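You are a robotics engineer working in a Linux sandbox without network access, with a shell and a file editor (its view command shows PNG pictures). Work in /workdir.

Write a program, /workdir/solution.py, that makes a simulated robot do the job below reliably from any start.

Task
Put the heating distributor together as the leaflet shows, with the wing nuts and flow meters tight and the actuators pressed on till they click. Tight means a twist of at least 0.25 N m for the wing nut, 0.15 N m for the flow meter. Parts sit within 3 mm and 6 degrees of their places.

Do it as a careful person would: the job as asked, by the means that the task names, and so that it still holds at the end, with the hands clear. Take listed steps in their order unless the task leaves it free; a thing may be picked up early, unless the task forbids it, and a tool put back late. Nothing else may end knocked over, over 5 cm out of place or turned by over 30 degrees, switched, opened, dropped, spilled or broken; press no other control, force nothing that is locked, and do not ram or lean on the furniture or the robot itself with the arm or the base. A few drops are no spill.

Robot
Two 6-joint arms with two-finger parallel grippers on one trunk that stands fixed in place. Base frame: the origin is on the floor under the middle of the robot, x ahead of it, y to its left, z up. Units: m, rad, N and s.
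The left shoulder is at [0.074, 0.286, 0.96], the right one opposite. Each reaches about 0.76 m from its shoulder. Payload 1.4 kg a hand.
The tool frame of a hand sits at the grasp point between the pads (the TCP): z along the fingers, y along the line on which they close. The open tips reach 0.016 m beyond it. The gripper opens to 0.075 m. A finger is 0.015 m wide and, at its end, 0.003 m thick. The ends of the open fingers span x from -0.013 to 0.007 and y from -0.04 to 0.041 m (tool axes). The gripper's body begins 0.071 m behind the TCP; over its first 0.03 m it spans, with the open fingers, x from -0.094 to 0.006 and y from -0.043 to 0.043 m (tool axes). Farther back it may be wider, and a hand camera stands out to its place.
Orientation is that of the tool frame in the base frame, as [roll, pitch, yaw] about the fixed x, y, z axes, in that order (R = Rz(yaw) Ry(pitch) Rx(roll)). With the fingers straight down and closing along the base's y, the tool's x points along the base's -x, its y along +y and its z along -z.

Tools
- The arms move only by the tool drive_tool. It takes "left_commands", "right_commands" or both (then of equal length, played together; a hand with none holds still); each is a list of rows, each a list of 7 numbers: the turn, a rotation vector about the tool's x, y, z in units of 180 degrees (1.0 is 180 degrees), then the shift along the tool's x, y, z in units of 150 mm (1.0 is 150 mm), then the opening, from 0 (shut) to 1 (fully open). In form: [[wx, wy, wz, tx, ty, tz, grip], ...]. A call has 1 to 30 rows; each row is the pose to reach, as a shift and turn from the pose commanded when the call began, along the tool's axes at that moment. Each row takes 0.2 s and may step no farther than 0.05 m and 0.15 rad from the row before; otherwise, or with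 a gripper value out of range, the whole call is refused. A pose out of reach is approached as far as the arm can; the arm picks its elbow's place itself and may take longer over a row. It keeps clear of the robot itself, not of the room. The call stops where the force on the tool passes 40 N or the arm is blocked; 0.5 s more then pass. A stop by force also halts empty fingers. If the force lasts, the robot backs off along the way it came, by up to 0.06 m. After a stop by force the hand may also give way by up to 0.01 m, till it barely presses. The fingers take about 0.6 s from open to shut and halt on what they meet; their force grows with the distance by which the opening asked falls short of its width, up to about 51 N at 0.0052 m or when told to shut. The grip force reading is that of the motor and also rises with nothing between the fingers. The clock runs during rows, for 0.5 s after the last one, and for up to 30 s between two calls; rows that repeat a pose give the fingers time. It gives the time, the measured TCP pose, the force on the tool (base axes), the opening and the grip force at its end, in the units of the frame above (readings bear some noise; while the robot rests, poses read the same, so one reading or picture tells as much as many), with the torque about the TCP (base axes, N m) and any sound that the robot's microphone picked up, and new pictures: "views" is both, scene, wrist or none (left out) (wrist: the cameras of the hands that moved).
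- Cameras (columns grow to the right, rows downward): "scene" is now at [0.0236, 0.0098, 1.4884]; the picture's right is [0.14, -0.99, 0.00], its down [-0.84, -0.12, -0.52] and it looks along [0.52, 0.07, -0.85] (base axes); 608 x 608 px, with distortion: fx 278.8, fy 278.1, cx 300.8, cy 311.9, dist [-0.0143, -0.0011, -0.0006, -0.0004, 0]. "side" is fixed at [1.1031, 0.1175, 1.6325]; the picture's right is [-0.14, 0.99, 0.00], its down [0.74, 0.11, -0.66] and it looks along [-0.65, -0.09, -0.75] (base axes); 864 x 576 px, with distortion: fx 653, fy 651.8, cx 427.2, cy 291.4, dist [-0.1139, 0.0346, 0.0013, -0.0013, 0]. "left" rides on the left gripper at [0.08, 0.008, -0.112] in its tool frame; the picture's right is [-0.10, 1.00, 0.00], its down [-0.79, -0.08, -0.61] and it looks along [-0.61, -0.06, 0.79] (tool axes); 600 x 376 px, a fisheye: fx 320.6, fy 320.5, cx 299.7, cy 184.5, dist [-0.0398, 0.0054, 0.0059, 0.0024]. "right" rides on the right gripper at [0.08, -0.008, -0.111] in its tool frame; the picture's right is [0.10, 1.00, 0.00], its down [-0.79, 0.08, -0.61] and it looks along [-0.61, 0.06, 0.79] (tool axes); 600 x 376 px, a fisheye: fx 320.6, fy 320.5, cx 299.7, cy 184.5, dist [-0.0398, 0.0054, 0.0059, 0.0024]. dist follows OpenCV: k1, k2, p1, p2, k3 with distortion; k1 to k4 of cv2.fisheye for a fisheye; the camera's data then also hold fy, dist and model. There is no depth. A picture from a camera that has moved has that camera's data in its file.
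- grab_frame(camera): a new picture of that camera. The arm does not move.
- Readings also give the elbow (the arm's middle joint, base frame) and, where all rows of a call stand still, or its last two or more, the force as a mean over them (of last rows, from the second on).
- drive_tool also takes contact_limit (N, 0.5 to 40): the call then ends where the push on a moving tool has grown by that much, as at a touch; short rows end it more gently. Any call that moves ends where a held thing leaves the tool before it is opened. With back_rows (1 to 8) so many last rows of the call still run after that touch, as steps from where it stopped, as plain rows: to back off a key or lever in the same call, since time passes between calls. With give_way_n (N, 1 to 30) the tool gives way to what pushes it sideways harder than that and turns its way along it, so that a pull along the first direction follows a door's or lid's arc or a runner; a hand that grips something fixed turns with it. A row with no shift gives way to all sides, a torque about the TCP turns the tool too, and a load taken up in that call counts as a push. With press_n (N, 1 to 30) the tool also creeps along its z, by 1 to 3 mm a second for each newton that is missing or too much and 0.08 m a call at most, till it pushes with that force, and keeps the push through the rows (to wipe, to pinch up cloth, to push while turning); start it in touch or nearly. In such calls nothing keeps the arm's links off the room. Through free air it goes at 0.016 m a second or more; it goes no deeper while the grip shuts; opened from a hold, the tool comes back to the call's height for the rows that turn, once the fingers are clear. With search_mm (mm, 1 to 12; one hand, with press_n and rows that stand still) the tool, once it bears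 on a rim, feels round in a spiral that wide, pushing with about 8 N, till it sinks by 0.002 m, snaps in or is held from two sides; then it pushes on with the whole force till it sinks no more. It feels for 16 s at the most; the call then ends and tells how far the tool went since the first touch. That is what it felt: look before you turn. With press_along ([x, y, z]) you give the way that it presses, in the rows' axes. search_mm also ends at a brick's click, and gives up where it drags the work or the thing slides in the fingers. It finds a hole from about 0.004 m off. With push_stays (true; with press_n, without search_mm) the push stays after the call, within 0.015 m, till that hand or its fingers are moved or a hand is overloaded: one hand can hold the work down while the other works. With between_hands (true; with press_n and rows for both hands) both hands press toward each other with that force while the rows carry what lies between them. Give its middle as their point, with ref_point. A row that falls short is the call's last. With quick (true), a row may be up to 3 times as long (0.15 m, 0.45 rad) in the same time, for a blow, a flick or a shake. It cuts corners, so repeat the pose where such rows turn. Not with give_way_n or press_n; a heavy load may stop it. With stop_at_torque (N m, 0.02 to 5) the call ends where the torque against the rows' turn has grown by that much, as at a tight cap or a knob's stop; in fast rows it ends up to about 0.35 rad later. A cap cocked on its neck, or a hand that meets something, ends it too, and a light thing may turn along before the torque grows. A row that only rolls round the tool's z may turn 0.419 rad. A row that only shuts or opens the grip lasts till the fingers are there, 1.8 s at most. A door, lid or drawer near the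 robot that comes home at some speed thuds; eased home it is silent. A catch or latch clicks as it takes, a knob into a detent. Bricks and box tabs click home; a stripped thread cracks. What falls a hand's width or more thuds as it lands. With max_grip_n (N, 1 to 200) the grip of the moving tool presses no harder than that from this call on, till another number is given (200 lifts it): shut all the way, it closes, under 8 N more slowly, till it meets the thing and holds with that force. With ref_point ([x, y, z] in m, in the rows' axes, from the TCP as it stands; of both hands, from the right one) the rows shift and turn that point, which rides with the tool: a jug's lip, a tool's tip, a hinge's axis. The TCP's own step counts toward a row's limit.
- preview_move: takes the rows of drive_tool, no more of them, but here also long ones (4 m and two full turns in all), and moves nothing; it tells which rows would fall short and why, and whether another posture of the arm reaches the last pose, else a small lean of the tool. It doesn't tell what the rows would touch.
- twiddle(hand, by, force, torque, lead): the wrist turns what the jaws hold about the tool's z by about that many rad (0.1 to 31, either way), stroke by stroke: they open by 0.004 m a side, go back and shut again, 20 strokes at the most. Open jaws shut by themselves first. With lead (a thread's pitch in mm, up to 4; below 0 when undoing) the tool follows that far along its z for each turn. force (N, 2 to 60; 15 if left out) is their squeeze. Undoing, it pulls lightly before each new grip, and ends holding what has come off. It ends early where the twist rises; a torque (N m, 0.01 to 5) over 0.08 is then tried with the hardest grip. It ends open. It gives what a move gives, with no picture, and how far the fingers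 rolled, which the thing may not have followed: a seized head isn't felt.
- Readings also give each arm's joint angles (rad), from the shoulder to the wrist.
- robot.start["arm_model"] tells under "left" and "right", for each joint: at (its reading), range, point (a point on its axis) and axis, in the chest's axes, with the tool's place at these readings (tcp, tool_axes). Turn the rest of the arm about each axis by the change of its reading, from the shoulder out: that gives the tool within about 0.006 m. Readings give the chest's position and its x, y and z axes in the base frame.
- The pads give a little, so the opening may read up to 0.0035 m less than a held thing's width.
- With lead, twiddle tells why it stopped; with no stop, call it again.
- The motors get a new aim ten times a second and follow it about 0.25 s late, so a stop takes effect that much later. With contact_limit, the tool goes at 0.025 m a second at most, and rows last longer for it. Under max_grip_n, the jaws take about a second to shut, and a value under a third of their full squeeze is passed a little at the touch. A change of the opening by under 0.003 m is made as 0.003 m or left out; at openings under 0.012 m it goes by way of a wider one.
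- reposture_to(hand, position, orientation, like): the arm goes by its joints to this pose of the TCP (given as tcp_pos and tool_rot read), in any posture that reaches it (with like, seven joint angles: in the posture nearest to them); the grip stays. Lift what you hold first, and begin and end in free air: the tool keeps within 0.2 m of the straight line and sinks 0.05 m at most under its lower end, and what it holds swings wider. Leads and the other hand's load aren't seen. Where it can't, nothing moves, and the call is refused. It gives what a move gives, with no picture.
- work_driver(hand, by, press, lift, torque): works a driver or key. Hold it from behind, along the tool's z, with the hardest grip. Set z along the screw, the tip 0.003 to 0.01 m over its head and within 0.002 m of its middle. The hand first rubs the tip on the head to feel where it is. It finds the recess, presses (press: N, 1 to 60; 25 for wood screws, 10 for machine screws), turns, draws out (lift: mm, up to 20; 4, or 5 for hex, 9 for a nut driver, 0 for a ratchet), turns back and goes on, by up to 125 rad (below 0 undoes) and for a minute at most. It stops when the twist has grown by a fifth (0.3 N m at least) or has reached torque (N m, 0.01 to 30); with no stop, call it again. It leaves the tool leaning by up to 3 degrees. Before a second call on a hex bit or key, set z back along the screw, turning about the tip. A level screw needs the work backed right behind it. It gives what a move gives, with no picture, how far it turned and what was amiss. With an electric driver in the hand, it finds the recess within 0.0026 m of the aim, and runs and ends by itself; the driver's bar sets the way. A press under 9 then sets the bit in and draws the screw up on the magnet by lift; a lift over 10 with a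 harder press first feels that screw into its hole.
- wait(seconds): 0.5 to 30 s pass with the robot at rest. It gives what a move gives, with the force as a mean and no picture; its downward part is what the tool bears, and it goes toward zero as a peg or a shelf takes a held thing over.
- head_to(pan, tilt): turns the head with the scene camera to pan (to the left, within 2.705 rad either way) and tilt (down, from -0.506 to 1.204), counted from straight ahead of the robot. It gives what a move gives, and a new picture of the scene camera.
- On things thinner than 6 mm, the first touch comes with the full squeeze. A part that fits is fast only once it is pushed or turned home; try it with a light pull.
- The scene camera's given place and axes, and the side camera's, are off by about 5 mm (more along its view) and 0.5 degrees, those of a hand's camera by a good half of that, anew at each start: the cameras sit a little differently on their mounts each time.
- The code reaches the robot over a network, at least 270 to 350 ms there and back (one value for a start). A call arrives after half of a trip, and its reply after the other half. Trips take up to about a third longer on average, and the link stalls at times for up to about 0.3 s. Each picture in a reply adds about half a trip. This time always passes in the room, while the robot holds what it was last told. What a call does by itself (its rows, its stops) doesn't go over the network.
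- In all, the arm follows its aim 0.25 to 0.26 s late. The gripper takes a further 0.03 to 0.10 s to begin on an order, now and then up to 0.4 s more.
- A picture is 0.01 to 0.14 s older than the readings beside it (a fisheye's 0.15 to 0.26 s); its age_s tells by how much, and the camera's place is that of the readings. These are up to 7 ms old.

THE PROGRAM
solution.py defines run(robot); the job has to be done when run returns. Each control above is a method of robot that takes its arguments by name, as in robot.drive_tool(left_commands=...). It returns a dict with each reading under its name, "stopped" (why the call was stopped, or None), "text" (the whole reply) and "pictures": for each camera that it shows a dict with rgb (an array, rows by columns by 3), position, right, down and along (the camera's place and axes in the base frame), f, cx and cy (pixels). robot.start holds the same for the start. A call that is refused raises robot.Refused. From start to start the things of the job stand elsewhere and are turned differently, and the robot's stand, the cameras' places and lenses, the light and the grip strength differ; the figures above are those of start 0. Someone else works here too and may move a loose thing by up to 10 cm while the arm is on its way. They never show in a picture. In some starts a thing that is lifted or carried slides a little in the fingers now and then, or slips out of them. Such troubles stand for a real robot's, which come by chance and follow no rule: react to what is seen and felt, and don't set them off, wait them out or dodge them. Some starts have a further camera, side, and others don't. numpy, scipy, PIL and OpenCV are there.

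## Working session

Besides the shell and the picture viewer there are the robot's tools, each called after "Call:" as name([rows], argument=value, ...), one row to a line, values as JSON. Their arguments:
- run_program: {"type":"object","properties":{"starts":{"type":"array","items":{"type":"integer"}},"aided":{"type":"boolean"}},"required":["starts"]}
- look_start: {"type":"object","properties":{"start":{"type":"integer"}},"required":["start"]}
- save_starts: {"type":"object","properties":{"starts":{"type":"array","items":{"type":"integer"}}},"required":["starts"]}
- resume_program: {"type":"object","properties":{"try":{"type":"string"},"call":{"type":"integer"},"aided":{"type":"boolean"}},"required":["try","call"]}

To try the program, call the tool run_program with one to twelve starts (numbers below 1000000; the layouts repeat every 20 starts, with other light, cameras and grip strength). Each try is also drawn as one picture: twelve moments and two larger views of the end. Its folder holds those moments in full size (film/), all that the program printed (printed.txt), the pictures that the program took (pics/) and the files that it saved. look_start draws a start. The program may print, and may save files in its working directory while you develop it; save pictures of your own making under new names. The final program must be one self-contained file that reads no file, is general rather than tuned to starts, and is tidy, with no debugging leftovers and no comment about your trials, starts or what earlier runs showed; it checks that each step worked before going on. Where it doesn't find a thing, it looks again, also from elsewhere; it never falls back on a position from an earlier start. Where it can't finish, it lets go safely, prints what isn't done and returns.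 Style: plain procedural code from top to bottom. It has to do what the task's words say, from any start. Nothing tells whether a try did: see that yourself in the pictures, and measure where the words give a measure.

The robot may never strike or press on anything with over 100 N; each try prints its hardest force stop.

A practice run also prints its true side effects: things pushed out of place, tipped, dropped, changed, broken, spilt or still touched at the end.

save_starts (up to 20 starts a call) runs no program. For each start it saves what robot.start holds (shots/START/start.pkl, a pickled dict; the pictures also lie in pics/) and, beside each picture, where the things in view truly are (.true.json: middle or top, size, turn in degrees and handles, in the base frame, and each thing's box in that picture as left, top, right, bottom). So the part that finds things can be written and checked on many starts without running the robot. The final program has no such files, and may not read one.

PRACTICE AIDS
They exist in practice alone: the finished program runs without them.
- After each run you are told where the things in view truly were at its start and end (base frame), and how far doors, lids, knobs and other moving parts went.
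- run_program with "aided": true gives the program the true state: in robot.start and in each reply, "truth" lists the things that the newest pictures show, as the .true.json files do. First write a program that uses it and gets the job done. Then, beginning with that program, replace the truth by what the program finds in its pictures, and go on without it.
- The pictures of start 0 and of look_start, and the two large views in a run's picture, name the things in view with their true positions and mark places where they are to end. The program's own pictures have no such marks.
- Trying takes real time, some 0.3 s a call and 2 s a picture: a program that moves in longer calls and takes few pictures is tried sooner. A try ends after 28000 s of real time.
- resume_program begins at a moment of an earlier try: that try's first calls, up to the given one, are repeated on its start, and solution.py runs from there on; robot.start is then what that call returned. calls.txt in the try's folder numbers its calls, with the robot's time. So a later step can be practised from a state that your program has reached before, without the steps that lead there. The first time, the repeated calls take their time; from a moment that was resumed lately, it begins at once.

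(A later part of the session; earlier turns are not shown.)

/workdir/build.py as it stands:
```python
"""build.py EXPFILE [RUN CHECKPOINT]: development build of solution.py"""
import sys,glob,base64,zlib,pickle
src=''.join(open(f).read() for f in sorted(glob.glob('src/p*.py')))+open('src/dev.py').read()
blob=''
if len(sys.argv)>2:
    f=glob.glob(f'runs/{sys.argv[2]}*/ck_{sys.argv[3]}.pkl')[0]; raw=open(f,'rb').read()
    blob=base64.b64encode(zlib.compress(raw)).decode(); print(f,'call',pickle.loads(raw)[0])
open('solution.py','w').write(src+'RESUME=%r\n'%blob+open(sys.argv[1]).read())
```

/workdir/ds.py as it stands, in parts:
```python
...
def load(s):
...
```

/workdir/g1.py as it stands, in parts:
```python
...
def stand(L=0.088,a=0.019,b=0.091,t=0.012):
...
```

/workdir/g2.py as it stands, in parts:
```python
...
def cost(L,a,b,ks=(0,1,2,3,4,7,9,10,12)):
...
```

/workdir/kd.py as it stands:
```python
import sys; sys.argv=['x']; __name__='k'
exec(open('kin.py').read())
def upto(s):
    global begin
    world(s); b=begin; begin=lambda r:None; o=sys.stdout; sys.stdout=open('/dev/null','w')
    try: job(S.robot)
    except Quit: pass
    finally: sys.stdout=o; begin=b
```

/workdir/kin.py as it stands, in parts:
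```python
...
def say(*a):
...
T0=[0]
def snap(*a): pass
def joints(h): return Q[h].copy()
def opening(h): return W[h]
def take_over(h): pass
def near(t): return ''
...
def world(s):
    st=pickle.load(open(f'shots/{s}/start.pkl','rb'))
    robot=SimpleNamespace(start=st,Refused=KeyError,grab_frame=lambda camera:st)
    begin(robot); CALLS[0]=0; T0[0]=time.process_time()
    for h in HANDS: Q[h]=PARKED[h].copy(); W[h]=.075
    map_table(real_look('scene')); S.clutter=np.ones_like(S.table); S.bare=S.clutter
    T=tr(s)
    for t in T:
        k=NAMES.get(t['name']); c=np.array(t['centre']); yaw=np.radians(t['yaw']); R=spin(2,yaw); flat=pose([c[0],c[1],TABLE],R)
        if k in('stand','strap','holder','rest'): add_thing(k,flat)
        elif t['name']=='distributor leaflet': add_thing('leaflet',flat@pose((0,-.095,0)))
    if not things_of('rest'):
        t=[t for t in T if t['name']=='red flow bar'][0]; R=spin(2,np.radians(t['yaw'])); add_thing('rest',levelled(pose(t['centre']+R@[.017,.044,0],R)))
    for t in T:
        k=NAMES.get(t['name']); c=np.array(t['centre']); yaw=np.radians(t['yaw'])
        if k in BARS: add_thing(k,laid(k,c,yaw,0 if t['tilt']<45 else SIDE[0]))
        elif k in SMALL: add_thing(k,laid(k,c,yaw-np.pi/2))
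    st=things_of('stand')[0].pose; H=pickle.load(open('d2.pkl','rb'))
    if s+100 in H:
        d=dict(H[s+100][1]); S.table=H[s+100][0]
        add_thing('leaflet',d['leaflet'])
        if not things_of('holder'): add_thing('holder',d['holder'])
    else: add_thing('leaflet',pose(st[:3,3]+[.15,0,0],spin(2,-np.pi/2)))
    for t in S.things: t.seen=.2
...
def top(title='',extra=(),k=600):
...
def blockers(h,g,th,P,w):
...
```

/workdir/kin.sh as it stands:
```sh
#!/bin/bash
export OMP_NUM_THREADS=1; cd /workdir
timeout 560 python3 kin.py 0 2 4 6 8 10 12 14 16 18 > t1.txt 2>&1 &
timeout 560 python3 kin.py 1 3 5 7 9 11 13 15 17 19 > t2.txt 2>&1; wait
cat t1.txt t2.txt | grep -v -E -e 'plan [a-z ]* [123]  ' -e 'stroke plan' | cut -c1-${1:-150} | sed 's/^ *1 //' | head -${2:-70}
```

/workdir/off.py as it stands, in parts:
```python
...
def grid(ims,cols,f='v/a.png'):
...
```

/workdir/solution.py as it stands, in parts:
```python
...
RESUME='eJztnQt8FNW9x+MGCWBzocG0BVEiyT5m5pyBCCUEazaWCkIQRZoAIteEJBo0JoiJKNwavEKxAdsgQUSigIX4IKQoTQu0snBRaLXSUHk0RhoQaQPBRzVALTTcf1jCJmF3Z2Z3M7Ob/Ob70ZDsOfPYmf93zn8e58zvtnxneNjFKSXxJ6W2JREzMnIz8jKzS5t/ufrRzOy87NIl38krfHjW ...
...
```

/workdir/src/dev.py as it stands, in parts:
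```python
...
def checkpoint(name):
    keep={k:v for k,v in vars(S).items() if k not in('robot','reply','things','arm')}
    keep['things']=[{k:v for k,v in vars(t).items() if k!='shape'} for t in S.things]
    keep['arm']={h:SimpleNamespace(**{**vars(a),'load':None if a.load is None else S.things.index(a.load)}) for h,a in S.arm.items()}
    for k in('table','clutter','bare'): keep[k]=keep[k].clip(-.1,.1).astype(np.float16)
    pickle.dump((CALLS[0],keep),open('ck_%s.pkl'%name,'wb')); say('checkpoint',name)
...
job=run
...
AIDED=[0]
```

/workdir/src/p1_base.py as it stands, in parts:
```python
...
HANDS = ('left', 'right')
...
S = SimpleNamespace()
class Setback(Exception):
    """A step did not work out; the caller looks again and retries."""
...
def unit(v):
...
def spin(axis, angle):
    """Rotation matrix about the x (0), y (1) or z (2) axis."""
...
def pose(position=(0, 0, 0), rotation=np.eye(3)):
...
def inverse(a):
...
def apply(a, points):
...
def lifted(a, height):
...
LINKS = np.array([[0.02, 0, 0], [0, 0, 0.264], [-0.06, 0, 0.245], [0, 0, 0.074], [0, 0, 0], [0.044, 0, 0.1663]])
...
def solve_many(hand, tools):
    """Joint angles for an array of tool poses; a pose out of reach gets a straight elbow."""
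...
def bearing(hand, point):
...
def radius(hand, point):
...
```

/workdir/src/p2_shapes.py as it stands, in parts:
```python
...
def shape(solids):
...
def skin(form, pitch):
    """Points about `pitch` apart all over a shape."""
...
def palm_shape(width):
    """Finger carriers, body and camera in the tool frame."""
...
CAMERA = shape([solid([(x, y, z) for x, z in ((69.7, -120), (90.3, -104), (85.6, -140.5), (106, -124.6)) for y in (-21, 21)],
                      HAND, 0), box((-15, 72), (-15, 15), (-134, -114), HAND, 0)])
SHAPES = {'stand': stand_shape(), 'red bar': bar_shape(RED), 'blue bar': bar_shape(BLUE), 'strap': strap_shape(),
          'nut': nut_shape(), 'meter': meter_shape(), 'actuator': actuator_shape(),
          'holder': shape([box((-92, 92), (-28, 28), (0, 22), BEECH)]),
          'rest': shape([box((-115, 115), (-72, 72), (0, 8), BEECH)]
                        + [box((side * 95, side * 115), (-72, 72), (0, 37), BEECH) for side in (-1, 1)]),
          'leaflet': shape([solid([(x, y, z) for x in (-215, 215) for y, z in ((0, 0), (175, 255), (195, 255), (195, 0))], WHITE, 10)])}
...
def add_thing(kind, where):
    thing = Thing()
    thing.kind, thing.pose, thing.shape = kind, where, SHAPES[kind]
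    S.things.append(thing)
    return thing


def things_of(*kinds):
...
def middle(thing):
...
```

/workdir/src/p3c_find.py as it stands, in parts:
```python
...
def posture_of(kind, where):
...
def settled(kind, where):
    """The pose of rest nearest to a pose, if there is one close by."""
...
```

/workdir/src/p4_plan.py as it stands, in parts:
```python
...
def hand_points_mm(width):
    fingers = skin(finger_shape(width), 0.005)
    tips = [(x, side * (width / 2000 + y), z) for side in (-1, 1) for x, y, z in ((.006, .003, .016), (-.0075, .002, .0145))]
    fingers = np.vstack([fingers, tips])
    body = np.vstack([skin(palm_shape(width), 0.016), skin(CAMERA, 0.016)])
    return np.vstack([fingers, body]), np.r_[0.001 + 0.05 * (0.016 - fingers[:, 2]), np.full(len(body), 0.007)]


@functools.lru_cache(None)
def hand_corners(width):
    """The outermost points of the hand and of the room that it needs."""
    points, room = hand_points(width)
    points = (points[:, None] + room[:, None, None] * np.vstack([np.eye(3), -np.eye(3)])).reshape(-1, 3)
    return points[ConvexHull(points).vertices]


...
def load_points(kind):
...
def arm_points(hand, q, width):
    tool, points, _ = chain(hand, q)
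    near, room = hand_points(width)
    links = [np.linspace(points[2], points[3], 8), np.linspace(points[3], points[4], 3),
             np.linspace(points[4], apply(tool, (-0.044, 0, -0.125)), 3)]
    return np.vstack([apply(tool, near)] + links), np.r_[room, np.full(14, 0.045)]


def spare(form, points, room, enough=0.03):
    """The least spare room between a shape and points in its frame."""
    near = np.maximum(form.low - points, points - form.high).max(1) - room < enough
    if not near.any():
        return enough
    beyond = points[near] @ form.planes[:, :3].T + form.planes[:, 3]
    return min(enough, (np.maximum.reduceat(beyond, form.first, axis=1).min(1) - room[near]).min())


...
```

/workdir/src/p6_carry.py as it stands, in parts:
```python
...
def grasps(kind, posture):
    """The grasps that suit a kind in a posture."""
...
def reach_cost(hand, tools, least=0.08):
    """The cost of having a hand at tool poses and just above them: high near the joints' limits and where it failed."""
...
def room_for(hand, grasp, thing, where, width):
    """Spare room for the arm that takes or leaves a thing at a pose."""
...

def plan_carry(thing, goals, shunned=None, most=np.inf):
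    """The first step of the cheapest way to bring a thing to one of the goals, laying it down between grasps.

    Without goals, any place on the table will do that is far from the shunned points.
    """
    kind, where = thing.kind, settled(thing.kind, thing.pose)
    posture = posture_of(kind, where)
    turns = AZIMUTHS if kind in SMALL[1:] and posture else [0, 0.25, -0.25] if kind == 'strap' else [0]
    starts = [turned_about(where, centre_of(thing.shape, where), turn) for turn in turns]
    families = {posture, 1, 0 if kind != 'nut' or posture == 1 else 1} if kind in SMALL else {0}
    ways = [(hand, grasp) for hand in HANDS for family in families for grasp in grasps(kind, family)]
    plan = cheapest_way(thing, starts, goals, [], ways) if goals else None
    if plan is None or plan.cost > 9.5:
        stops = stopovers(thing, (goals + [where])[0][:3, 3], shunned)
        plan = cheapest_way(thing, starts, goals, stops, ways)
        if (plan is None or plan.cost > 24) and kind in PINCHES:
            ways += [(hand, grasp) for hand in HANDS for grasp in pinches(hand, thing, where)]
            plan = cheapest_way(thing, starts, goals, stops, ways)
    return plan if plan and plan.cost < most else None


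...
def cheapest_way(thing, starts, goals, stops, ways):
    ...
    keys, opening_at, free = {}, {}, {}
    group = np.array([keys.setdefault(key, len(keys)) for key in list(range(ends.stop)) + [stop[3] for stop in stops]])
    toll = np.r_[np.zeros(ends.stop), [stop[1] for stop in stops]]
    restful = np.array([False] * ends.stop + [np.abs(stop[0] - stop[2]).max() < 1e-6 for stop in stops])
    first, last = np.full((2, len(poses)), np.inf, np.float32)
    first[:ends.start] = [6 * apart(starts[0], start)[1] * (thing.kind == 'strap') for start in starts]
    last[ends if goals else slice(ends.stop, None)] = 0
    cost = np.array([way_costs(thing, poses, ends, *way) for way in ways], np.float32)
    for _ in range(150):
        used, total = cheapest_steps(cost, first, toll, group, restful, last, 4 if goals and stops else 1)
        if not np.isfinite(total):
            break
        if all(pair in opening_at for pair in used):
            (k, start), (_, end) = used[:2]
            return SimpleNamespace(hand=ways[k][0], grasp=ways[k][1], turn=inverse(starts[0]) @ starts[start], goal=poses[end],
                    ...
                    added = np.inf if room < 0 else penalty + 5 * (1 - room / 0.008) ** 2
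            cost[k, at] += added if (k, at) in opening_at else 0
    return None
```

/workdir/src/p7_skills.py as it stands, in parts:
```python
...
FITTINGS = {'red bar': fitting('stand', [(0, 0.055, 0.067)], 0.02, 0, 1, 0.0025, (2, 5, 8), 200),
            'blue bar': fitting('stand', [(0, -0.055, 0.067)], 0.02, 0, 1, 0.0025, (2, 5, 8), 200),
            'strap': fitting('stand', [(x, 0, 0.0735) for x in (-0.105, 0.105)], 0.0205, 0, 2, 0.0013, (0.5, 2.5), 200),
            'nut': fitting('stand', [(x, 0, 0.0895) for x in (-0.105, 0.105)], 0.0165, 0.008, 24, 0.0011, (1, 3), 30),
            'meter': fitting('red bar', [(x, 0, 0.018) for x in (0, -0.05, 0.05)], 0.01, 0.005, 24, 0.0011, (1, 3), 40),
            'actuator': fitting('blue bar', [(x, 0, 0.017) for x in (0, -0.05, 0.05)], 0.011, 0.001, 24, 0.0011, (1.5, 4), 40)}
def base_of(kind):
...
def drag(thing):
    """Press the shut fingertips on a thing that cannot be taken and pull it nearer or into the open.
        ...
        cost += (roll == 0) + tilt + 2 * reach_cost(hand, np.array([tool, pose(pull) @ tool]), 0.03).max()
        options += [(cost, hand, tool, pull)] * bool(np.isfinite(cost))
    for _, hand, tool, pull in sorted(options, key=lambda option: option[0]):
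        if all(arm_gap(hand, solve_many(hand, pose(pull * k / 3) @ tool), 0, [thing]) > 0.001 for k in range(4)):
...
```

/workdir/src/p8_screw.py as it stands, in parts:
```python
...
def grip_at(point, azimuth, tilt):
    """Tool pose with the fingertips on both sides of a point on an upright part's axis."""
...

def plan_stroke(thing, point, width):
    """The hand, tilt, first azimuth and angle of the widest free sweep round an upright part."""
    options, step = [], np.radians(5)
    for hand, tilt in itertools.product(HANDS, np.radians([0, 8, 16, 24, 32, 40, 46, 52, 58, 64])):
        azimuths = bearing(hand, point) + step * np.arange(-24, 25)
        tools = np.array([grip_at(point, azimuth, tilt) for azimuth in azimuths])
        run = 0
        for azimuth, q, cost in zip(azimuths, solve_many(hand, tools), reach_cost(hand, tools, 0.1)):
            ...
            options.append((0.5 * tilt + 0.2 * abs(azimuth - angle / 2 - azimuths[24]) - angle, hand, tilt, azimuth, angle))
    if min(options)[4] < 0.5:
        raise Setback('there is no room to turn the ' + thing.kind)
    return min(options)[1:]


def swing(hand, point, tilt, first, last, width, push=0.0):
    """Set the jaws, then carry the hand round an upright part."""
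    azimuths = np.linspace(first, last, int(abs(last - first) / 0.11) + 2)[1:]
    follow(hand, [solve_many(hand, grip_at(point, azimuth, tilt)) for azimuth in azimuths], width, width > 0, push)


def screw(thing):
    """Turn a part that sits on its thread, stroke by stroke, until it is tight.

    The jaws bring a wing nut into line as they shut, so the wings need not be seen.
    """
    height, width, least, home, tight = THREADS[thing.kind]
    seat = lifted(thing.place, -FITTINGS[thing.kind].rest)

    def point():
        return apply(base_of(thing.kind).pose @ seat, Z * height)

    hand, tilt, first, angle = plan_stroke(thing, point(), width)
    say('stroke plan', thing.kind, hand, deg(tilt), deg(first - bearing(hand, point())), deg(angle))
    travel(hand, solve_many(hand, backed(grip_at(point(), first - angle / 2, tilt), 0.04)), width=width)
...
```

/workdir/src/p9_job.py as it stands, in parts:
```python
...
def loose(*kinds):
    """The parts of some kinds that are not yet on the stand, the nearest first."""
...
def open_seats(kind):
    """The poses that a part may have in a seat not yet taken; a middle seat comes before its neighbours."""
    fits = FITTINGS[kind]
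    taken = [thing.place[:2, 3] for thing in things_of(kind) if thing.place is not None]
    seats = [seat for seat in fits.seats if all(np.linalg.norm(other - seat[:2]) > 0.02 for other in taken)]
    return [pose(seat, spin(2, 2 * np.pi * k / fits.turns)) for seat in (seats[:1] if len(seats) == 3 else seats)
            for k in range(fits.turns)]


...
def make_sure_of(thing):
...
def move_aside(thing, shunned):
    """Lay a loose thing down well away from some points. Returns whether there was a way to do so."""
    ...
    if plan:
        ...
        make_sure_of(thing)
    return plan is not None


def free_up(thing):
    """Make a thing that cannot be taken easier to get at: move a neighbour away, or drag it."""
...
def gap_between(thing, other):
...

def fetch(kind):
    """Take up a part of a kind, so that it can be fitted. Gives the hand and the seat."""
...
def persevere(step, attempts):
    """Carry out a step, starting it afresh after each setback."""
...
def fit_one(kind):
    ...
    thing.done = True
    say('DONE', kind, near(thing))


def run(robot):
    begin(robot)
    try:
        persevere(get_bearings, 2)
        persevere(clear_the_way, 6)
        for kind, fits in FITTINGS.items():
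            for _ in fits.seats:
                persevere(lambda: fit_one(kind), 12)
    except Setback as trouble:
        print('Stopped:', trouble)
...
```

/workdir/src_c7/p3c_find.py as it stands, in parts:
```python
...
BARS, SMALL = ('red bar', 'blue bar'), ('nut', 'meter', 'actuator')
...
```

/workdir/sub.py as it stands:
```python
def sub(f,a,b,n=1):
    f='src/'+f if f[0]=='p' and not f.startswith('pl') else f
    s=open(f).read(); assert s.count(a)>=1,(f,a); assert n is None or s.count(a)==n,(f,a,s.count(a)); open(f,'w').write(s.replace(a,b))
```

```bash
cd /workdir; python3 - <<'E'
from sub import sub
sub('p4_plan.py',"""    body = np.vstack([skin(palm_shape(width), 0.016), skin(CAMERA, 0.016)])
    return np.vstack([fingers, body]), np.r_[0.001 + 0.05 * (0.016 - fingers[:, 2]), np.full(len(body), 0.007)]
""","""    body = np.vstack([skin(palm_shape(width), 0.016), skin(CAMERA, 0.016)])
    wrist = np.linspace(-LINKS[5], (-0.044, 0, -0.125), 3)
    return np.vstack([fingers, body, wrist]), np.r_[0.001 + 0.05 * (0.016 - fingers[:, 2]), [0.007] * len(body), [0.045] * 3]
""")
sub('p4_plan.py',"""    points = (points[:, None] + room[:, None, None] * np.vstack([np.eye(3), -np.eye(3)])).reshape(-1, 3)
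""","""    points = (points[:, None] + room[:, None, None] * unit(np.array(list(itertools.product((-1, 0, 1), repeat=3))))).reshape(-1, 3)
""")
sub('p4_plan.py',"""    links = [np.linspace(points[2], points[3], 8), np.linspace(points[3], points[4], 3),
             np.linspace(points[4], apply(tool, (-0.044, 0, -0.125)), 3)]
    return np.vstack([apply(tool, near)] + links), np.r_[room, np.full(14, 0.045)]
""","""    links = [np.linspace(points[2], points[3], 8), np.linspace(points[3], points[4], 3)]
    return np.vstack([apply(tool, near)] + links), np.r_[room, np.full(11, 0.045)]
""")
sub('p6_carry.py',"""            cost[k, at] += added if (k, at) in opening_at else 0
""","""            if (k, at) in opening_at:
                cost[k, at] += added
                cost[k, ends.stop:] += 0.05 * min(added, 1) * (at >= ends.stop)
""")
sub('p6_carry.py',"for _ in range(150):","for _ in range(400):")
E
cat > z1.py <<'E'
exec(open('kd.py').read())
upto(7); t=[t for t in things_of('meter') if not t.done][0]; print(t.place[:3,3]); p=apply(base_of('meter').pose@lifted(t.place,-.005),Z*.021); print(p,[radius(h,p) for h in HANDS])
for h in HANDS:
  for tilt in (40,46,52,58,64):
    out=''
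    for a in range(-60,61,10):
        T=grip_at(p,bearing(h,p)+np.radians(a),np.radians(tilt)); q=solve_many(h,T)
        if reach_cost(h,T,.1)>5: out+='   .   '; continue
        pts,room=arm_points(h,q,.037); d={o.kind[:3]+str(i):spare(o.shape,apply(inverse(o.pose),pts),room) for i,o in enumerate(S.things) if o is not t}; k=min(d,key=d.get); out+='%3s%+3.0f '%(k[:3],1000*d[k])
    print(h[0],tilt,out)
E
python3 z1.py | cut -c1-200
```

```text
[0.05  0.    0.023]
[0.6805 0.0674 0.846 ] [np.float64(0.6626870015096576), np.float64(0.7211448014496487)]
l 40    .      .      .      .      .      .      .      .      .      .      .      .      .   
l 46    .      .      .      .      .      .      .      .      .      .      .      .      .   
l 52    .      .      .      .   met-10 met -8 met -3 met +3 met +7    .      .      .      .   
l 58    .      .      .   met -9 met-11 met -9 blu -4 blu +2 blu +4 met+11    .      .      .   
l 64    .      .   nut -9 blu-11 blu-13 blu-13 blu -8 blu -8 blu -0 blu +5 str -4    .      .   
r 40    .      .      .      .      .      .      .      .      .      .      .      .      .   
r 46    .      .      .      .      .      .      .      .      .      .      .      .      .   
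r 52    .      .      .      .      .      .      .      .      .      .      .      .      .   
r 58    .      .      .      .      .      .      .      .      .      .      .      .      .   
r 64    .      .      .      .      .      .   str -7    .      .      .      .      .      .   
```

```bash
cd /workdir; python3 - <<'E'
from sub import sub
sub('kin.py',"""        add_thing('leaflet',d['leaflet'])
""","""        add_thing('leaflet',d['leaflet']); things_of('rest')[0].pose=d['rest']
        if s in(12,15): things_of('blue bar')[0].pose=dict(pickle.load(open('ds.pkl','rb'))[s+100])['blue bar']
""")
sub('p8_screw.py','''def plan_stroke(thing, point, width):
    """The hand, tilt, first azimuth and angle of the widest free sweep round an upright part."""
    options, step = [], np.radians(5)
''','''def plan_stroke(thing, point, width):
    """The hand, tilt, first azimuth and angle of the widest free sweep round an upright part.

    Wings are either turned by a quarter, so that they are taken by the tips every other time, or by nearly a half.
    """
    options, step = [], np.radians(5)
''')
sub('p8_screw.py','''    if min(options)[4] < 0.5:
        raise Setback('there is no room to turn the ' + thing.kind)
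    return min(options)[1:]
''','''    return min(options)[1:]


def order_seats(kind):
    """The seats of a kind in the order that leaves the hand the most room at each."""
    base, real = base_of(kind).pose, S.things

    @functools.lru_cache(None)
    def hardship(seat, taken):
        S.things = list(real)
        thing = [add_thing(kind, base @ pose(other)) for other in (seat, *taken)][0]
        angle = plan_stroke(thing, apply(thing.pose, 0.021 * Z), 2 * thing.shape.high[0] + 0.011)[3]
        S.things = real
        return 1 / (0.15 + angle) ** 2

    return min(itertools.permutations(FITTINGS[kind].seats),
               key=lambda order: sum(hardship(seat, frozenset(order[:k])) for k, seat in enumerate(order)))
''')
sub('p8_screw.py','''    say('stroke plan', thing.kind''','''    if angle < (1.25 if thing.kind == 'nut' else 0.25):
        raise Setback('there is no room to turn the ' + thing.kind)
    say('stroke plan', thing.kind''')
sub('p9_job.py','''    """The poses that a part may have in a seat not yet taken; a middle seat comes before its neighbours."""''','''    """The poses that a part may have in a seat not yet taken; on a bar, in the seat that is next."""''')
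sub('p9_job.py','''    seats = [seat for seat in fits.seats if all(np.linalg.norm(other - seat[:2]) > 0.02 for other in taken)]
    return [pose(seat, spin(2, 2 * np.pi * k / fits.turns)) for seat in (seats[:1] if len(seats) == 3 else seats)
''','''    seats = [seat for seat in fits.seats if all(np.linalg.norm(other - seat[:2]) > 0.02 for other in taken)]
    return [pose(seat, spin(2, 2 * np.pi * k / fits.turns)) for seat in (seats[:1] if fits.base in BARS else seats)
''')
sub('p9_job.py','''        for kind, fits in FITTINGS.items():
            for _ in fits.seats:
''','''        for kind, fits in FITTINGS.items():
            fits.seats = order_seats(kind) if fits.base in BARS else fits.seats
            for _ in fits.seats:
''')
s=open('src/p9_job.py').read()
a=s.index('def free_up('); b=s.index('def fetch(')
s=s[:a]+'''def gap_between(thing, other, rise=0.0):
    """The room between another thing and one that is lifted straight up by `rise`."""
    points = np.vstack([apply(lifted(thing.pose, up), load_points(thing.kind)) for up in np.arange(0, rise + 0.01, 0.02)])
    return spare(other.shape, apply(inverse(other.pose), points), np.zeros(len(points)), 0.15)


def free_up(thing):
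    """Make a thing that cannot be taken easier to get at: move a neighbour away, or drag it."""
    far = min(radius(hand, middle(thing)) for hand in HANDS) > 0.6
    if far and drag(thing):
        return
    for other in sorted(loose('strap', *SMALL), key=lambda other: gap_between(thing, other)):
        if other not in [thing] + thing.evicted and gap_between(thing, other) < 0.09:
            if move_aside(other, apply(thing.pose, load_points(thing.kind))):
                thing.evicted.append(other)
                return
    if far or not drag(thing):
        raise Setback('there is no way to take the ' + thing.kind)


def hemmed_in(thing, coming):
    """Whether the parts that are to come onto the stand would make a loose thing hard to take."""
    real, S.things = S.things, things_of(*FIXTURES) + coming + [thing]
    hemmed = min(gap_between(thing, other, 0.08) for other in coming) < 0.012
    hemmed = hemmed or min(gap_between(thing, other) for other in coming) < 0.13 and not plan_carry(thing, [], middle(thing)[None], 11)
    S.things = real
    return hemmed


def clear_the_way():
    """Move away the small parts that the bars would put out of the hands' reach."""
    stand, real, S.things = things_of('stand')[0], S.things, []
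    coming = [add_thing(kind, stand.pose @ pose(seat)) for kind in BARS + ('strap',) for seat in FITTINGS[kind].seats]
    coming += [add_thing('meter', coming[0].pose @ pose(seat)) for seat in FITTINGS['meter'].seats]
    S.things, shunned = real, np.vstack([apply(other.pose, load_points(other.kind)) for other in coming])
    for thing in loose('strap', *SMALL):
        for _ in range(4):
            make_sure_of(thing)
            if not hemmed_in(thing, coming) or move_aside(thing, shunned) or not drag(thing):
                break


'''+s[b:]
open('src/p9_job.py','w').write(s)
sub('p2_shapes.py',"thing.kind, thing.pose, thing.shape = kind, where, SHAPES[kind]","thing.kind, thing.pose, thing.shape, thing.evicted = kind, where, SHAPES[kind], []")
sub('p7_skills.py',"""        options += [(cost, hand, tool, pull)] * bool(np.isfinite(cost))
""","""        if np.isfinite(cost) and thing.kind not in BARS:
            options.append((cost, hand, tool, pull))
""")
sub('dev.py',"{k:v for k,v in vars(t).items() if k!='shape'} for t in S.things]","{k:v for k,v in vars(t).items() if k not in('shape','evicted')} for t in S.things]")
sub('kin.sh',"-e 'stroke plan'","-e 'stroke plan' -e 'WHY.*goal' -e 'plan.* rough'")
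E
./kin.sh 150 80;  grep -h "stroke plan" t1.txt t2.txt | awk '{a[$5]=a[$5]" "int($9)} END{for(k in a) print k,a[k]}'
```

```text
layout 0 {}
  [0 3s] aside strap left False [0.37 0.22 0.74]
  [16 5s] aside strap right False [ 0.37 -0.02  0.74]
  end 835 calls 34 s
layout 2 {}
  [0 1s] aside strap left False [0.37 0.26 0.74]
  [17 2s] aside strap right False [ 0.4  -0.1   0.74]
  [35 6s] drag nut right 36.0 [-58.  -15.5   0. ]
  [696 35s] plan actuator right 2 rough 0.052 [-5.  7. 26.] -0.0 30/68 -> 30/68 [0.4131 0.0827 0.7601] 19.4
  [741 37s] plan actuator right 2 rough 0.04 [-2.  6. 19.] 0.0 42/78 -> 42/78 [ 0.4    -0.0063  0.7601] 16.1
  end 787 calls 39 s
layout 4 {}
  [0 4s] aside strap right False [ 0.4  -0.1   0.74]
  [18 6s] aside meter right True [ 0.61   -0.228   0.7531]
  [33 7s] aside meter left True [0.5823 0.324  0.7531]
  [272 17s] SETBACK there is no room to turn the nut
  QUIT
  end 272 calls 17 s
layout 6 {'holder': 0}
  [0 1s] aside strap left False [0.37 0.22 0.74]
  [16 2s] aside actuator left False [0.3438 0.06   0.7601]
  [525 20s] plan meter right 2 rough 0.045 [ 2.  6. 22.] -0.0 40/78 -> 40/78 [ 0.4277 -0.004   0.7531] 25.1
  end 786 calls 35 s
layout 8 {}
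  [0 1s] aside meter right False [ 0.46   -0.452   0.7531]
  [17 2s] aside strap right False [ 0.4  -0.14  0.74]
  [33 3s] aside strap left False [0.43 0.18 0.74]
  [50 5s] drag meter right 42.0 [-48.6 -28.1   0. ]
  [60 7s] aside meter right True [ 0.5177 -0.324   0.7531]
   WHY actuator start [ 0.8  -0.35] r0.74 0 0 []
   WHY actuator goal [ 0.51 -0.06] r0.51 201 76 [('17.9', 'blue bar', 'right', '45/83', 0.04), ('17.8', 'blue bar', 'right', '40/78', 0.04)]
  [823 29s] drag actuator right 72.0 [-57.6  15.4   0. ]
  [833 31s] plan actuator right 2 rough 0.043 [-3.  6.  3.] -0.0 45/83 -> 45/83 [ 0.5331 -0.4373  0.7601] 18.1
  end 878 calls 31 s
layout 10 {}
  [0 2s] aside strap right False [ 0.61 -0.14  0.74]
  [17 3s] aside strap left False [0.34 0.06 0.74]
  [35 5s] aside actuator left True [0.3531 0.1573 0.7601]
   WHY nut start [ 0.71 -0.1 ] r0.68 0 0 []
   WHY nut goal [0.49 0.14] r0.46 180 168 [('6.9', 'stand', 'left', '5/43', 0.016), ('6.9', 'stand', 'left', '5/43', 0.016)]
  [257 14s] drag nut right 54.0 [-52. -30.   0.]
  [267 15s] drag nut right 36.0 [-58.  -15.5   0. ]
  [276 17s] plan nut right 3 rough 0.02 [ 4.  8. 10.] 0.0 20/58 -> 20/58 [ 0.3453 -0.1492  0.7483] 22.3
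  end 762 calls 40 s
layout 12 {}
  [0 2s] aside nut left False [0.34   0.2894 0.7483]
  [16 3s] aside actuator left False [0.3137 0.38   0.7601]
  [33 5s] aside strap left False [0.49 0.3  0.74]
  [49 7s] aside strap left False [0.52 0.38 0.74]
  [65 8s] aside actuator right False [ 0.6327 -0.1931  0.7601]
   WHY blue bar start [0.54 0.64] r0.58 0 0 []
   WHY blue bar goal [0.49 0.08] r0.49 133 116 [('30.0', 'trunk', 'right', '60/98', 0.027), ('30.0', 'trunk', 'right', '60/98', 0.027)]
  [101 10s] aside strap left False [0.52 0.38 0.74]
  [117 11s] SETBACK there is no way to take the blue bar
  QUIT
  end 117 calls 11 s
layout 14 {'holder': 0}
  [0 3s] aside strap left False [0.34 0.14 0.74]
  [17 5s] aside meter left False [ 0.398  -0.1     0.7531]
  end 799 calls 34 s
layout 16 {}
  [0 3s] aside strap left False [0.43 0.02 0.74]
  [17 3s] aside meter left False [0.458  0.22   0.7531]
   WHY nut start [ 0.76 -0.22] r0.71 2 0 [('-23.1', 'actuator', 'right', '60/98', 0.041), ('-23.9', 'actuator', 'right', '55/93', 0.041)]
   WHY nut goal [0.63 0.03] r0.63 26 26 [('6.9', 'stand', 'left', '55/93', 0.016), ('6.9', 'stand', 'left', '55/93', 0.016)]
  [294 10s] drag nut right 54.0 [-52. -30.   0.]
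  end 908 calls 26 s
layout 18 {'holder': 0}
  [0 1s] aside strap left False [0.55 0.1  0.74]
  [17 2s] aside actuator left False [0.4431 0.5173 0.7601]
  [33 2s] aside strap left False [0.43 0.38 0.74]
  [528 14s] plan meter left 2 rough 0.026 [-0.  5. 38.] -0.0 50/88 -> 50/88 [0.446  0.2877 0.7531] 19.4
  end 870 calls 26 s
layout 1 {'holder': 0}
  [0 2s] aside strap right False [ 0.34 -0.14  0.74]
  [17 3s] aside strap left False [0.31 0.1  0.74]
  [671 35s] plan actuator right 2 rough 0.052 [-7.  6. 26.] -0.0 40/78 -> 40/78 [ 0.3927 -0.0869  0.7601] 17.7
  end 718 calls 36 s
layout 3 {'holder': 0}
  [0 1s] aside strap left False [0.34 0.34 0.74]
nut  160 140 180 140 180 180 150 140 90 180 180 180 150 90 90 140 90 160 180 180 180 180 180 140 90 160 140 150 90 180 160 180 150 140 90
meter  100 100 90 180 180 180 130 105 100 75 80 100 170 160 160 130 105 105 130 100 95 80 85 85 160 180 180 160 150 110 180 180 180 50 70 90 100 90 100 180 150 150 140 110 110 130 110 105 70 85Traceback (most recent call last):
  File "<stdin>", line 103, in <module>
  File "/workdir/sub.py", line 3, in sub
    s=open(f).read(); assert s.count(a)>=1,(f,a); assert n is None or s.count(a)==n,(f,a,s.count(a)); open(f,'w').write(s.replace(a,b))
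      ~~~~^^^
FileNotFoundError: [Errno 2] No such file or directory: 'dev.py'
```

```bash
cd /workdir; python3 - <<'E'
from sub import sub
sub('src/dev.py',"{k:v for k,v in vars(t).items() if k!='shape'} for t in S.things]","{k:v for k,v in vars(t).items() if k not in('shape','evicted')} for t in S.things]")
sub('kin.sh',"-e 'stroke plan'","-e 'stroke plan' -e 'WHY.*goal' -e 'plan.* rough'")
sub('p9_job.py',"""    hemmed = min(gap_between(thing, other, 0.08) for other in coming) < 0.012
    hemmed = hemmed or min(gap_between(thing, other) for other in coming) < 0.13 and not plan_carry(thing, [], middle(thing)[None], 11)
    S.things = real
    return hemmed
""","""    where, distance = settled(thing.kind, thing.pose), min(gap_between(thing, other, 0.08) for other in coming)
    ways = sum(grasp.cost < 2 and reach_cost(hand, where @ grasp.tool) < 1 and room_for(hand, grasp, thing, where, grasp.width + 0.018) > 0.004
               for hand in HANDS for grasp in grasps(thing.kind, posture_of(thing.kind, where)))
    S.things = real
    return distance < 0.012 or distance < 0.13 and ways < 2
""")
sub('p6_carry.py',"def plan_carry(thing, goals, shunned=None, most=np.inf):","def plan_carry(thing, goals, shunned=None):")
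sub('p6_carry.py',"    return plan if plan and plan.cost < most else None\n","    return plan\n")
sub('p9_job.py',"    say('DONE', kind, near(thing))\n","    say('DONE', kind, near(thing))\n    checkpoint('%s%d' % (kind.split()[0], sum(thing.done for thing in things_of(kind))))\n")
sub('p9_job.py',"        persevere(get_bearings, 2)\n","        persevere(get_bearings, 2)\n        checkpoint('cal')\n")
sub('kin.py',"def snap(*a): pass\n","def snap(*a): pass\ndef checkpoint(*a): pass\n")
sub('p9_job.py',"""            for _ in fits.seats:
                persevere""","""            while sum(thing.done for thing in things_of(kind)) < len(fits.seats):
                persevere""")
sub('p9_job.py',"def run(robot):\n    begin(robot)\n","def run(robot):\n    begin(robot)\n")
s=open('src/dev.py').read()
print(s[s.index('job=run'):][:200])
E
cat > exp.py <<'E'
def main(robot):
    global begin,get_bearings,clear_the_way,checkpoint
    AIDED[0]=1
    if RESUME:
        begin=lambda r:None; get_bearings=lambda:None
        if any(t.place is not None for t in S.things): clear_the_way=lambda:None
    job(robot)
E
python3 build.py exp.py; python3 -c "import ast;ast.parse(open('solution.py').read())"; ./kin.sh 130 80 | grep -v '  end'
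```

```text
job=run
def run(robot):
    robot=Spy(robot)
    try:
        if RESUME: restore(robot,RESUME)
        main(robot)
    except Exception:
        say(traceback.format_exc()); print(traceback.format_exc
layout 0 {}
  [0 2s] aside strap left False [0.37 0.22 0.74]
  [16 4s] aside strap right False [ 0.37 -0.02  0.74]
layout 2 {}
  [0 1s] aside strap left False [0.37 0.26 0.74]
  [17 3s] aside strap right False [ 0.4  -0.1   0.74]
  [35 3s] aside actuator left False [0.3738 0.1    0.7601]
  [54 5s] drag nut right 36.0 [-42.4 -42.4   0. ]
  [64 5s] aside nut right False [ 0.6008 -0.2253  0.7483]
layout 4 {}
  [0 2s] aside strap right False [ 0.4  -0.1   0.74]
  [18 3s] aside meter right True [ 0.61   -0.228   0.7531]
  [33 4s] aside meter left True [0.5823 0.324  0.7531]
  [272 14s] SETBACK there is no room to turn the nut
  QUIT
layout 6 {'holder': 0}
  [0 2s] aside strap left False [0.37 0.22 0.74]
  [16 3s] aside actuator left False [0.3438 0.06   0.7601]
  [32 4s] aside meter left True [ 0.446  -0.0723  0.7531]
layout 8 {}
  [0 1s] aside meter right False [ 0.46   -0.452   0.7531]
  [17 2s] aside strap right False [ 0.4  -0.14  0.74]
  [33 3s] aside strap left False [0.43 0.18 0.74]
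  [50 4s] aside actuator right False [ 0.5031 -0.3627  0.7601]
  [67 5s] drag meter right 42.0 [-42.4 -42.4   0. ]
  [76 5s] aside meter right False [ 0.5477 -0.476   0.7531]
   WHY actuator start [ 0.8  -0.35] r0.74 0 0 []
  [841 27s] drag actuator right 72.0 [-57.6  15.4   0. ]
layout 10 {}
  [0 2s] aside strap right False [ 0.61 -0.14  0.74]
  [17 3s] aside meter left False [0.356  0.2877 0.7531]
  [35 4s] aside strap left False [0.34 0.06 0.74]
  [51 6s] aside actuator left True [0.3531 0.1573 0.7601]
   WHY nut start [ 0.71 -0.1 ] r0.68 0 0 []
  [273 15s] drag nut right 54.0 [-52. -30.   0.]
  [283 16s] drag nut right 36.0 [-58.  -15.5   0. ]
layout 12 {}
  [0 1s] aside nut left False [0.34   0.2894 0.7483]
  [16 1s] aside actuator left False [0.3137 0.38   0.7601]
  [33 3s] aside strap left False [0.49 0.3  0.74]
  [49 5s] aside strap left False [0.52 0.38 0.74]
  [65 5s] aside actuator right False [ 0.6327 -0.1931  0.7601]
   WHY blue bar start [0.54 0.64] r0.58 0 0 []
  [101 8s] aside strap left False [0.52 0.38 0.74]
  [117 9s] SETBACK there is no way to take the blue bar
  QUIT
layout 14 {'holder': 0}
  [0 3s] aside strap left False [0.34 0.14 0.74]
  [17 4s] aside meter left False [ 0.398  -0.1     0.7531]
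layout 16 {}
  [0 2s] aside strap left False [0.43 0.02 0.74]
  [17 2s] aside meter left False [0.458  0.22   0.7531]
   WHY nut start [ 0.76 -0.22] r0.71 2 0 [('-23.1', 'actuator', 'right', '60/98', 0.041), ('-23.9', 'actuator', 'right', '55/93', 
  [294 9s] drag nut right 54.0 [-52. -30.   0.]
layout 18 {'holder': 0}
  [0 1s] aside strap left False [0.55 0.1  0.74]
  [17 2s] aside actuator left False [0.4431 0.5173 0.7601]
  [33 3s] aside strap left False [0.43 0.38 0.74]
layout 1 {'holder': 0}
  [0 2s] aside strap right False [ 0.34 -0.14  0.74]
  [17 4s] aside strap left False [0.31 0.1  0.74]
layout 3 {'holder': 0}
  [0 2s] aside strap left False [0.34 0.34 0.74]
  [16 3s] aside strap left False [0.34 0.18 0.74]
  [32 5s] aside meter right True [ 0.55   -0.052   0.7531]
layout 5 {}
  [0 2s] aside strap left False [0.28 0.26 0.74]
  [16 2s] aside meter left False [0.28   0.388  0.7531]
```

```bash
cd /workdir; cat > z1.py <<'E'
exec(open('kd.py').read())
ims=[]
for s in (0,3,12,15):
    world(s); stand, real, S.things = things_of('stand')[0], S.things, []
    coming = [add_thing(kind, stand.pose @ pose(seat)) for kind in BARS + ('strap',) for seat in FITTINGS[kind].seats]
    S.things=real; ims.append(top(s,[(t.shape,t.pose) for t in coming])[:420,20:720])
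    for thing in things_of('strap'):
        S.things = things_of(*FIXTURES) + coming + [thing]; where=thing.pose
        R=[(round(1000*room_for(hand, grasp, thing, where, grasp.width + 0.018)),blockers(hand,grasp,thing,where,.04)[1]) for hand in HANDS for grasp in grasps(thing.kind,0) if grasp.cost<2 and reach_cost(hand, where @ grasp.tool) < 1]
        print(s,middle(thing),[round(gap_between(thing, other, 0.08),3) for other in coming],len(R),sorted(R)[::-1][:3]); S.things=real
grid(ims,2)
E
python3 z1.py | cut -c1-200
```

```text
0 [0.463  0.238  0.7475] [np.float64(0.036), np.float64(-0.002), np.float64(0.048), 0.15] 45 [(8, 'table'), (8, 'table'), (8, 'table')]
0 [0.398  0.023  0.7475] [0.15, np.float64(0.046), np.float64(0.053), np.float64(0.003)] 93 [(8, 'table'), (8, 'table'), (8, 'table')]
3 [0.311  0.328  0.7475] [0.15, np.float64(0.099), np.float64(0.007), np.float64(0.11)] 105 [(8, 'table'), (8, 'table'), (8, 'table')]
3 [0.318  0.123  0.7475] [0.15, np.float64(0.06), np.float64(0.112), np.float64(0.006)] 98 [(8, 'table'), (8, 'table'), (8, 'table')]
12 [0.505  0.273  0.7475] [np.float64(0.037), np.float64(0.139), np.float64(0.03), np.float64(0.003)] 41 [(8, 'strap'), (8, 'strap'), (8, 'strap')]
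12 [0.504  0.387  0.7475] [np.float64(0.133), 0.15, np.float64(0.149), np.float64(0.009)] 41 [(8, 'table'), (8, 'table'), (8, 'table')]
15 [0.397  0.23   0.7475] [0.15, np.float64(0.088), np.float64(0.015), np.float64(0.033)] 109 [(8, 'table'), (8, 'table'), (8, 'table')]
15 [0.43   0.015  0.7475] [np.float64(0.114), np.float64(0.034), 0.15, np.float64(0.004)] 87 [(8, 'table'), (8, 'table'), (8, 'table')]
```

View /workdir/v/a.png

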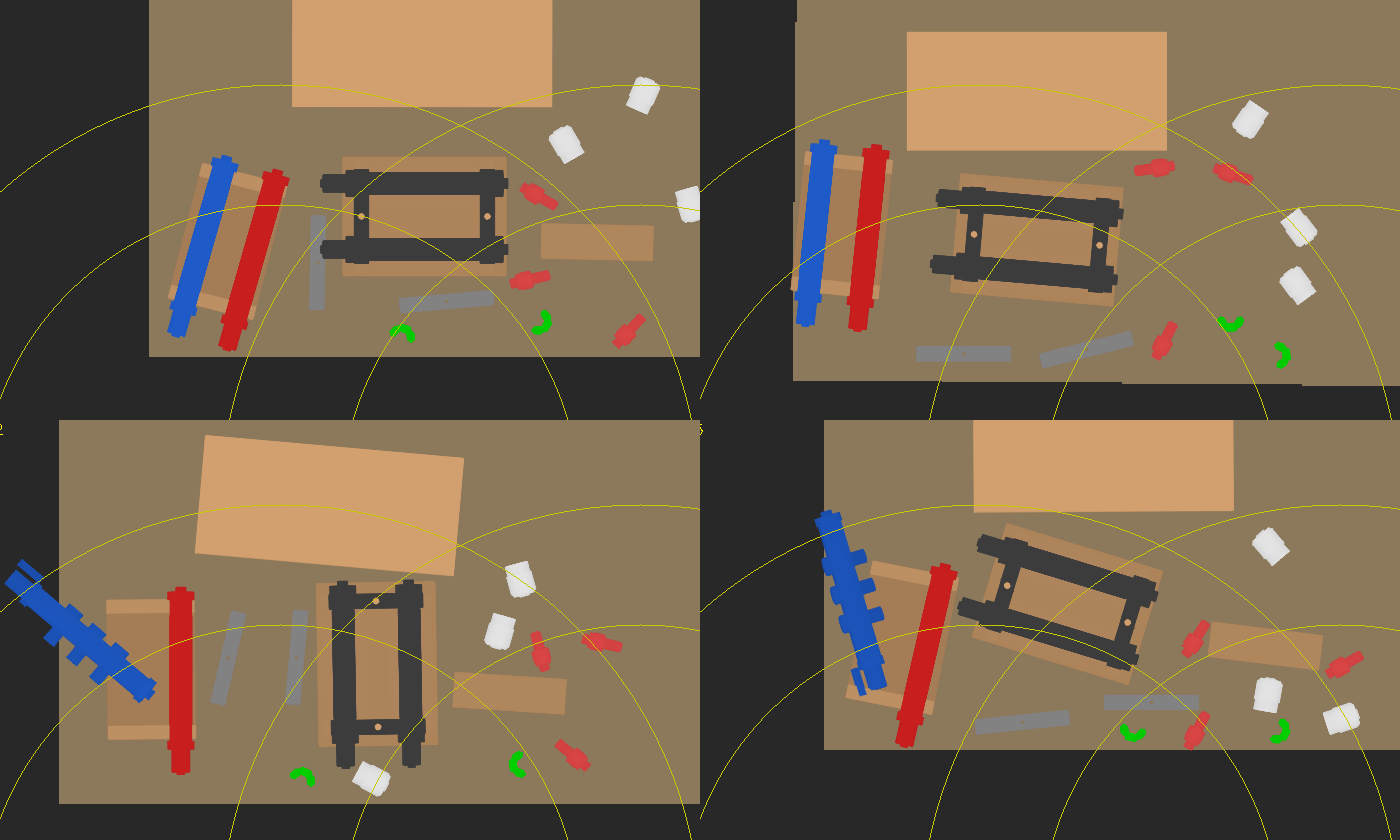

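```bash
cd /workdir; python3 - <<'E'
from sub import sub
sub('p4_plan.py',"""    near = np.maximum(form.low - points, points - form.high).max(1) - room < enough
    if not near.any():
        return enough
    beyond = points[near] @ form.planes[:, :3].T + form.planes[:, 3]
    return min(enough, (np.maximum.reduceat(beyond, form.first, axis=1).min(1) - room[near]).min())
""","""    outside = np.maximum(form.low - points, points - form.high).max(1)
    near = outside - room < enough
    if not near.any():
        return enough
    beyond = np.maximum.reduceat(points[near] @ form.planes[:, :3].T + form.planes[:, 3], form.first, axis=1).min(1)
    return min(enough, (np.maximum(beyond, outside[near]) - room[near]).min())
""")
E
python3 build.py exp.py; OMP_NUM_THREADS=1 python3 kin.py 3 13 | grep -v -e 'stroke plan' | cut -c1-120 | grep -e aside -e end -e QUIT
```

```text
  [0 3s] aside meter right True [ 0.55   -0.052   0.7531]
  end 734 calls 31 s
  end 713 calls 30 s
```

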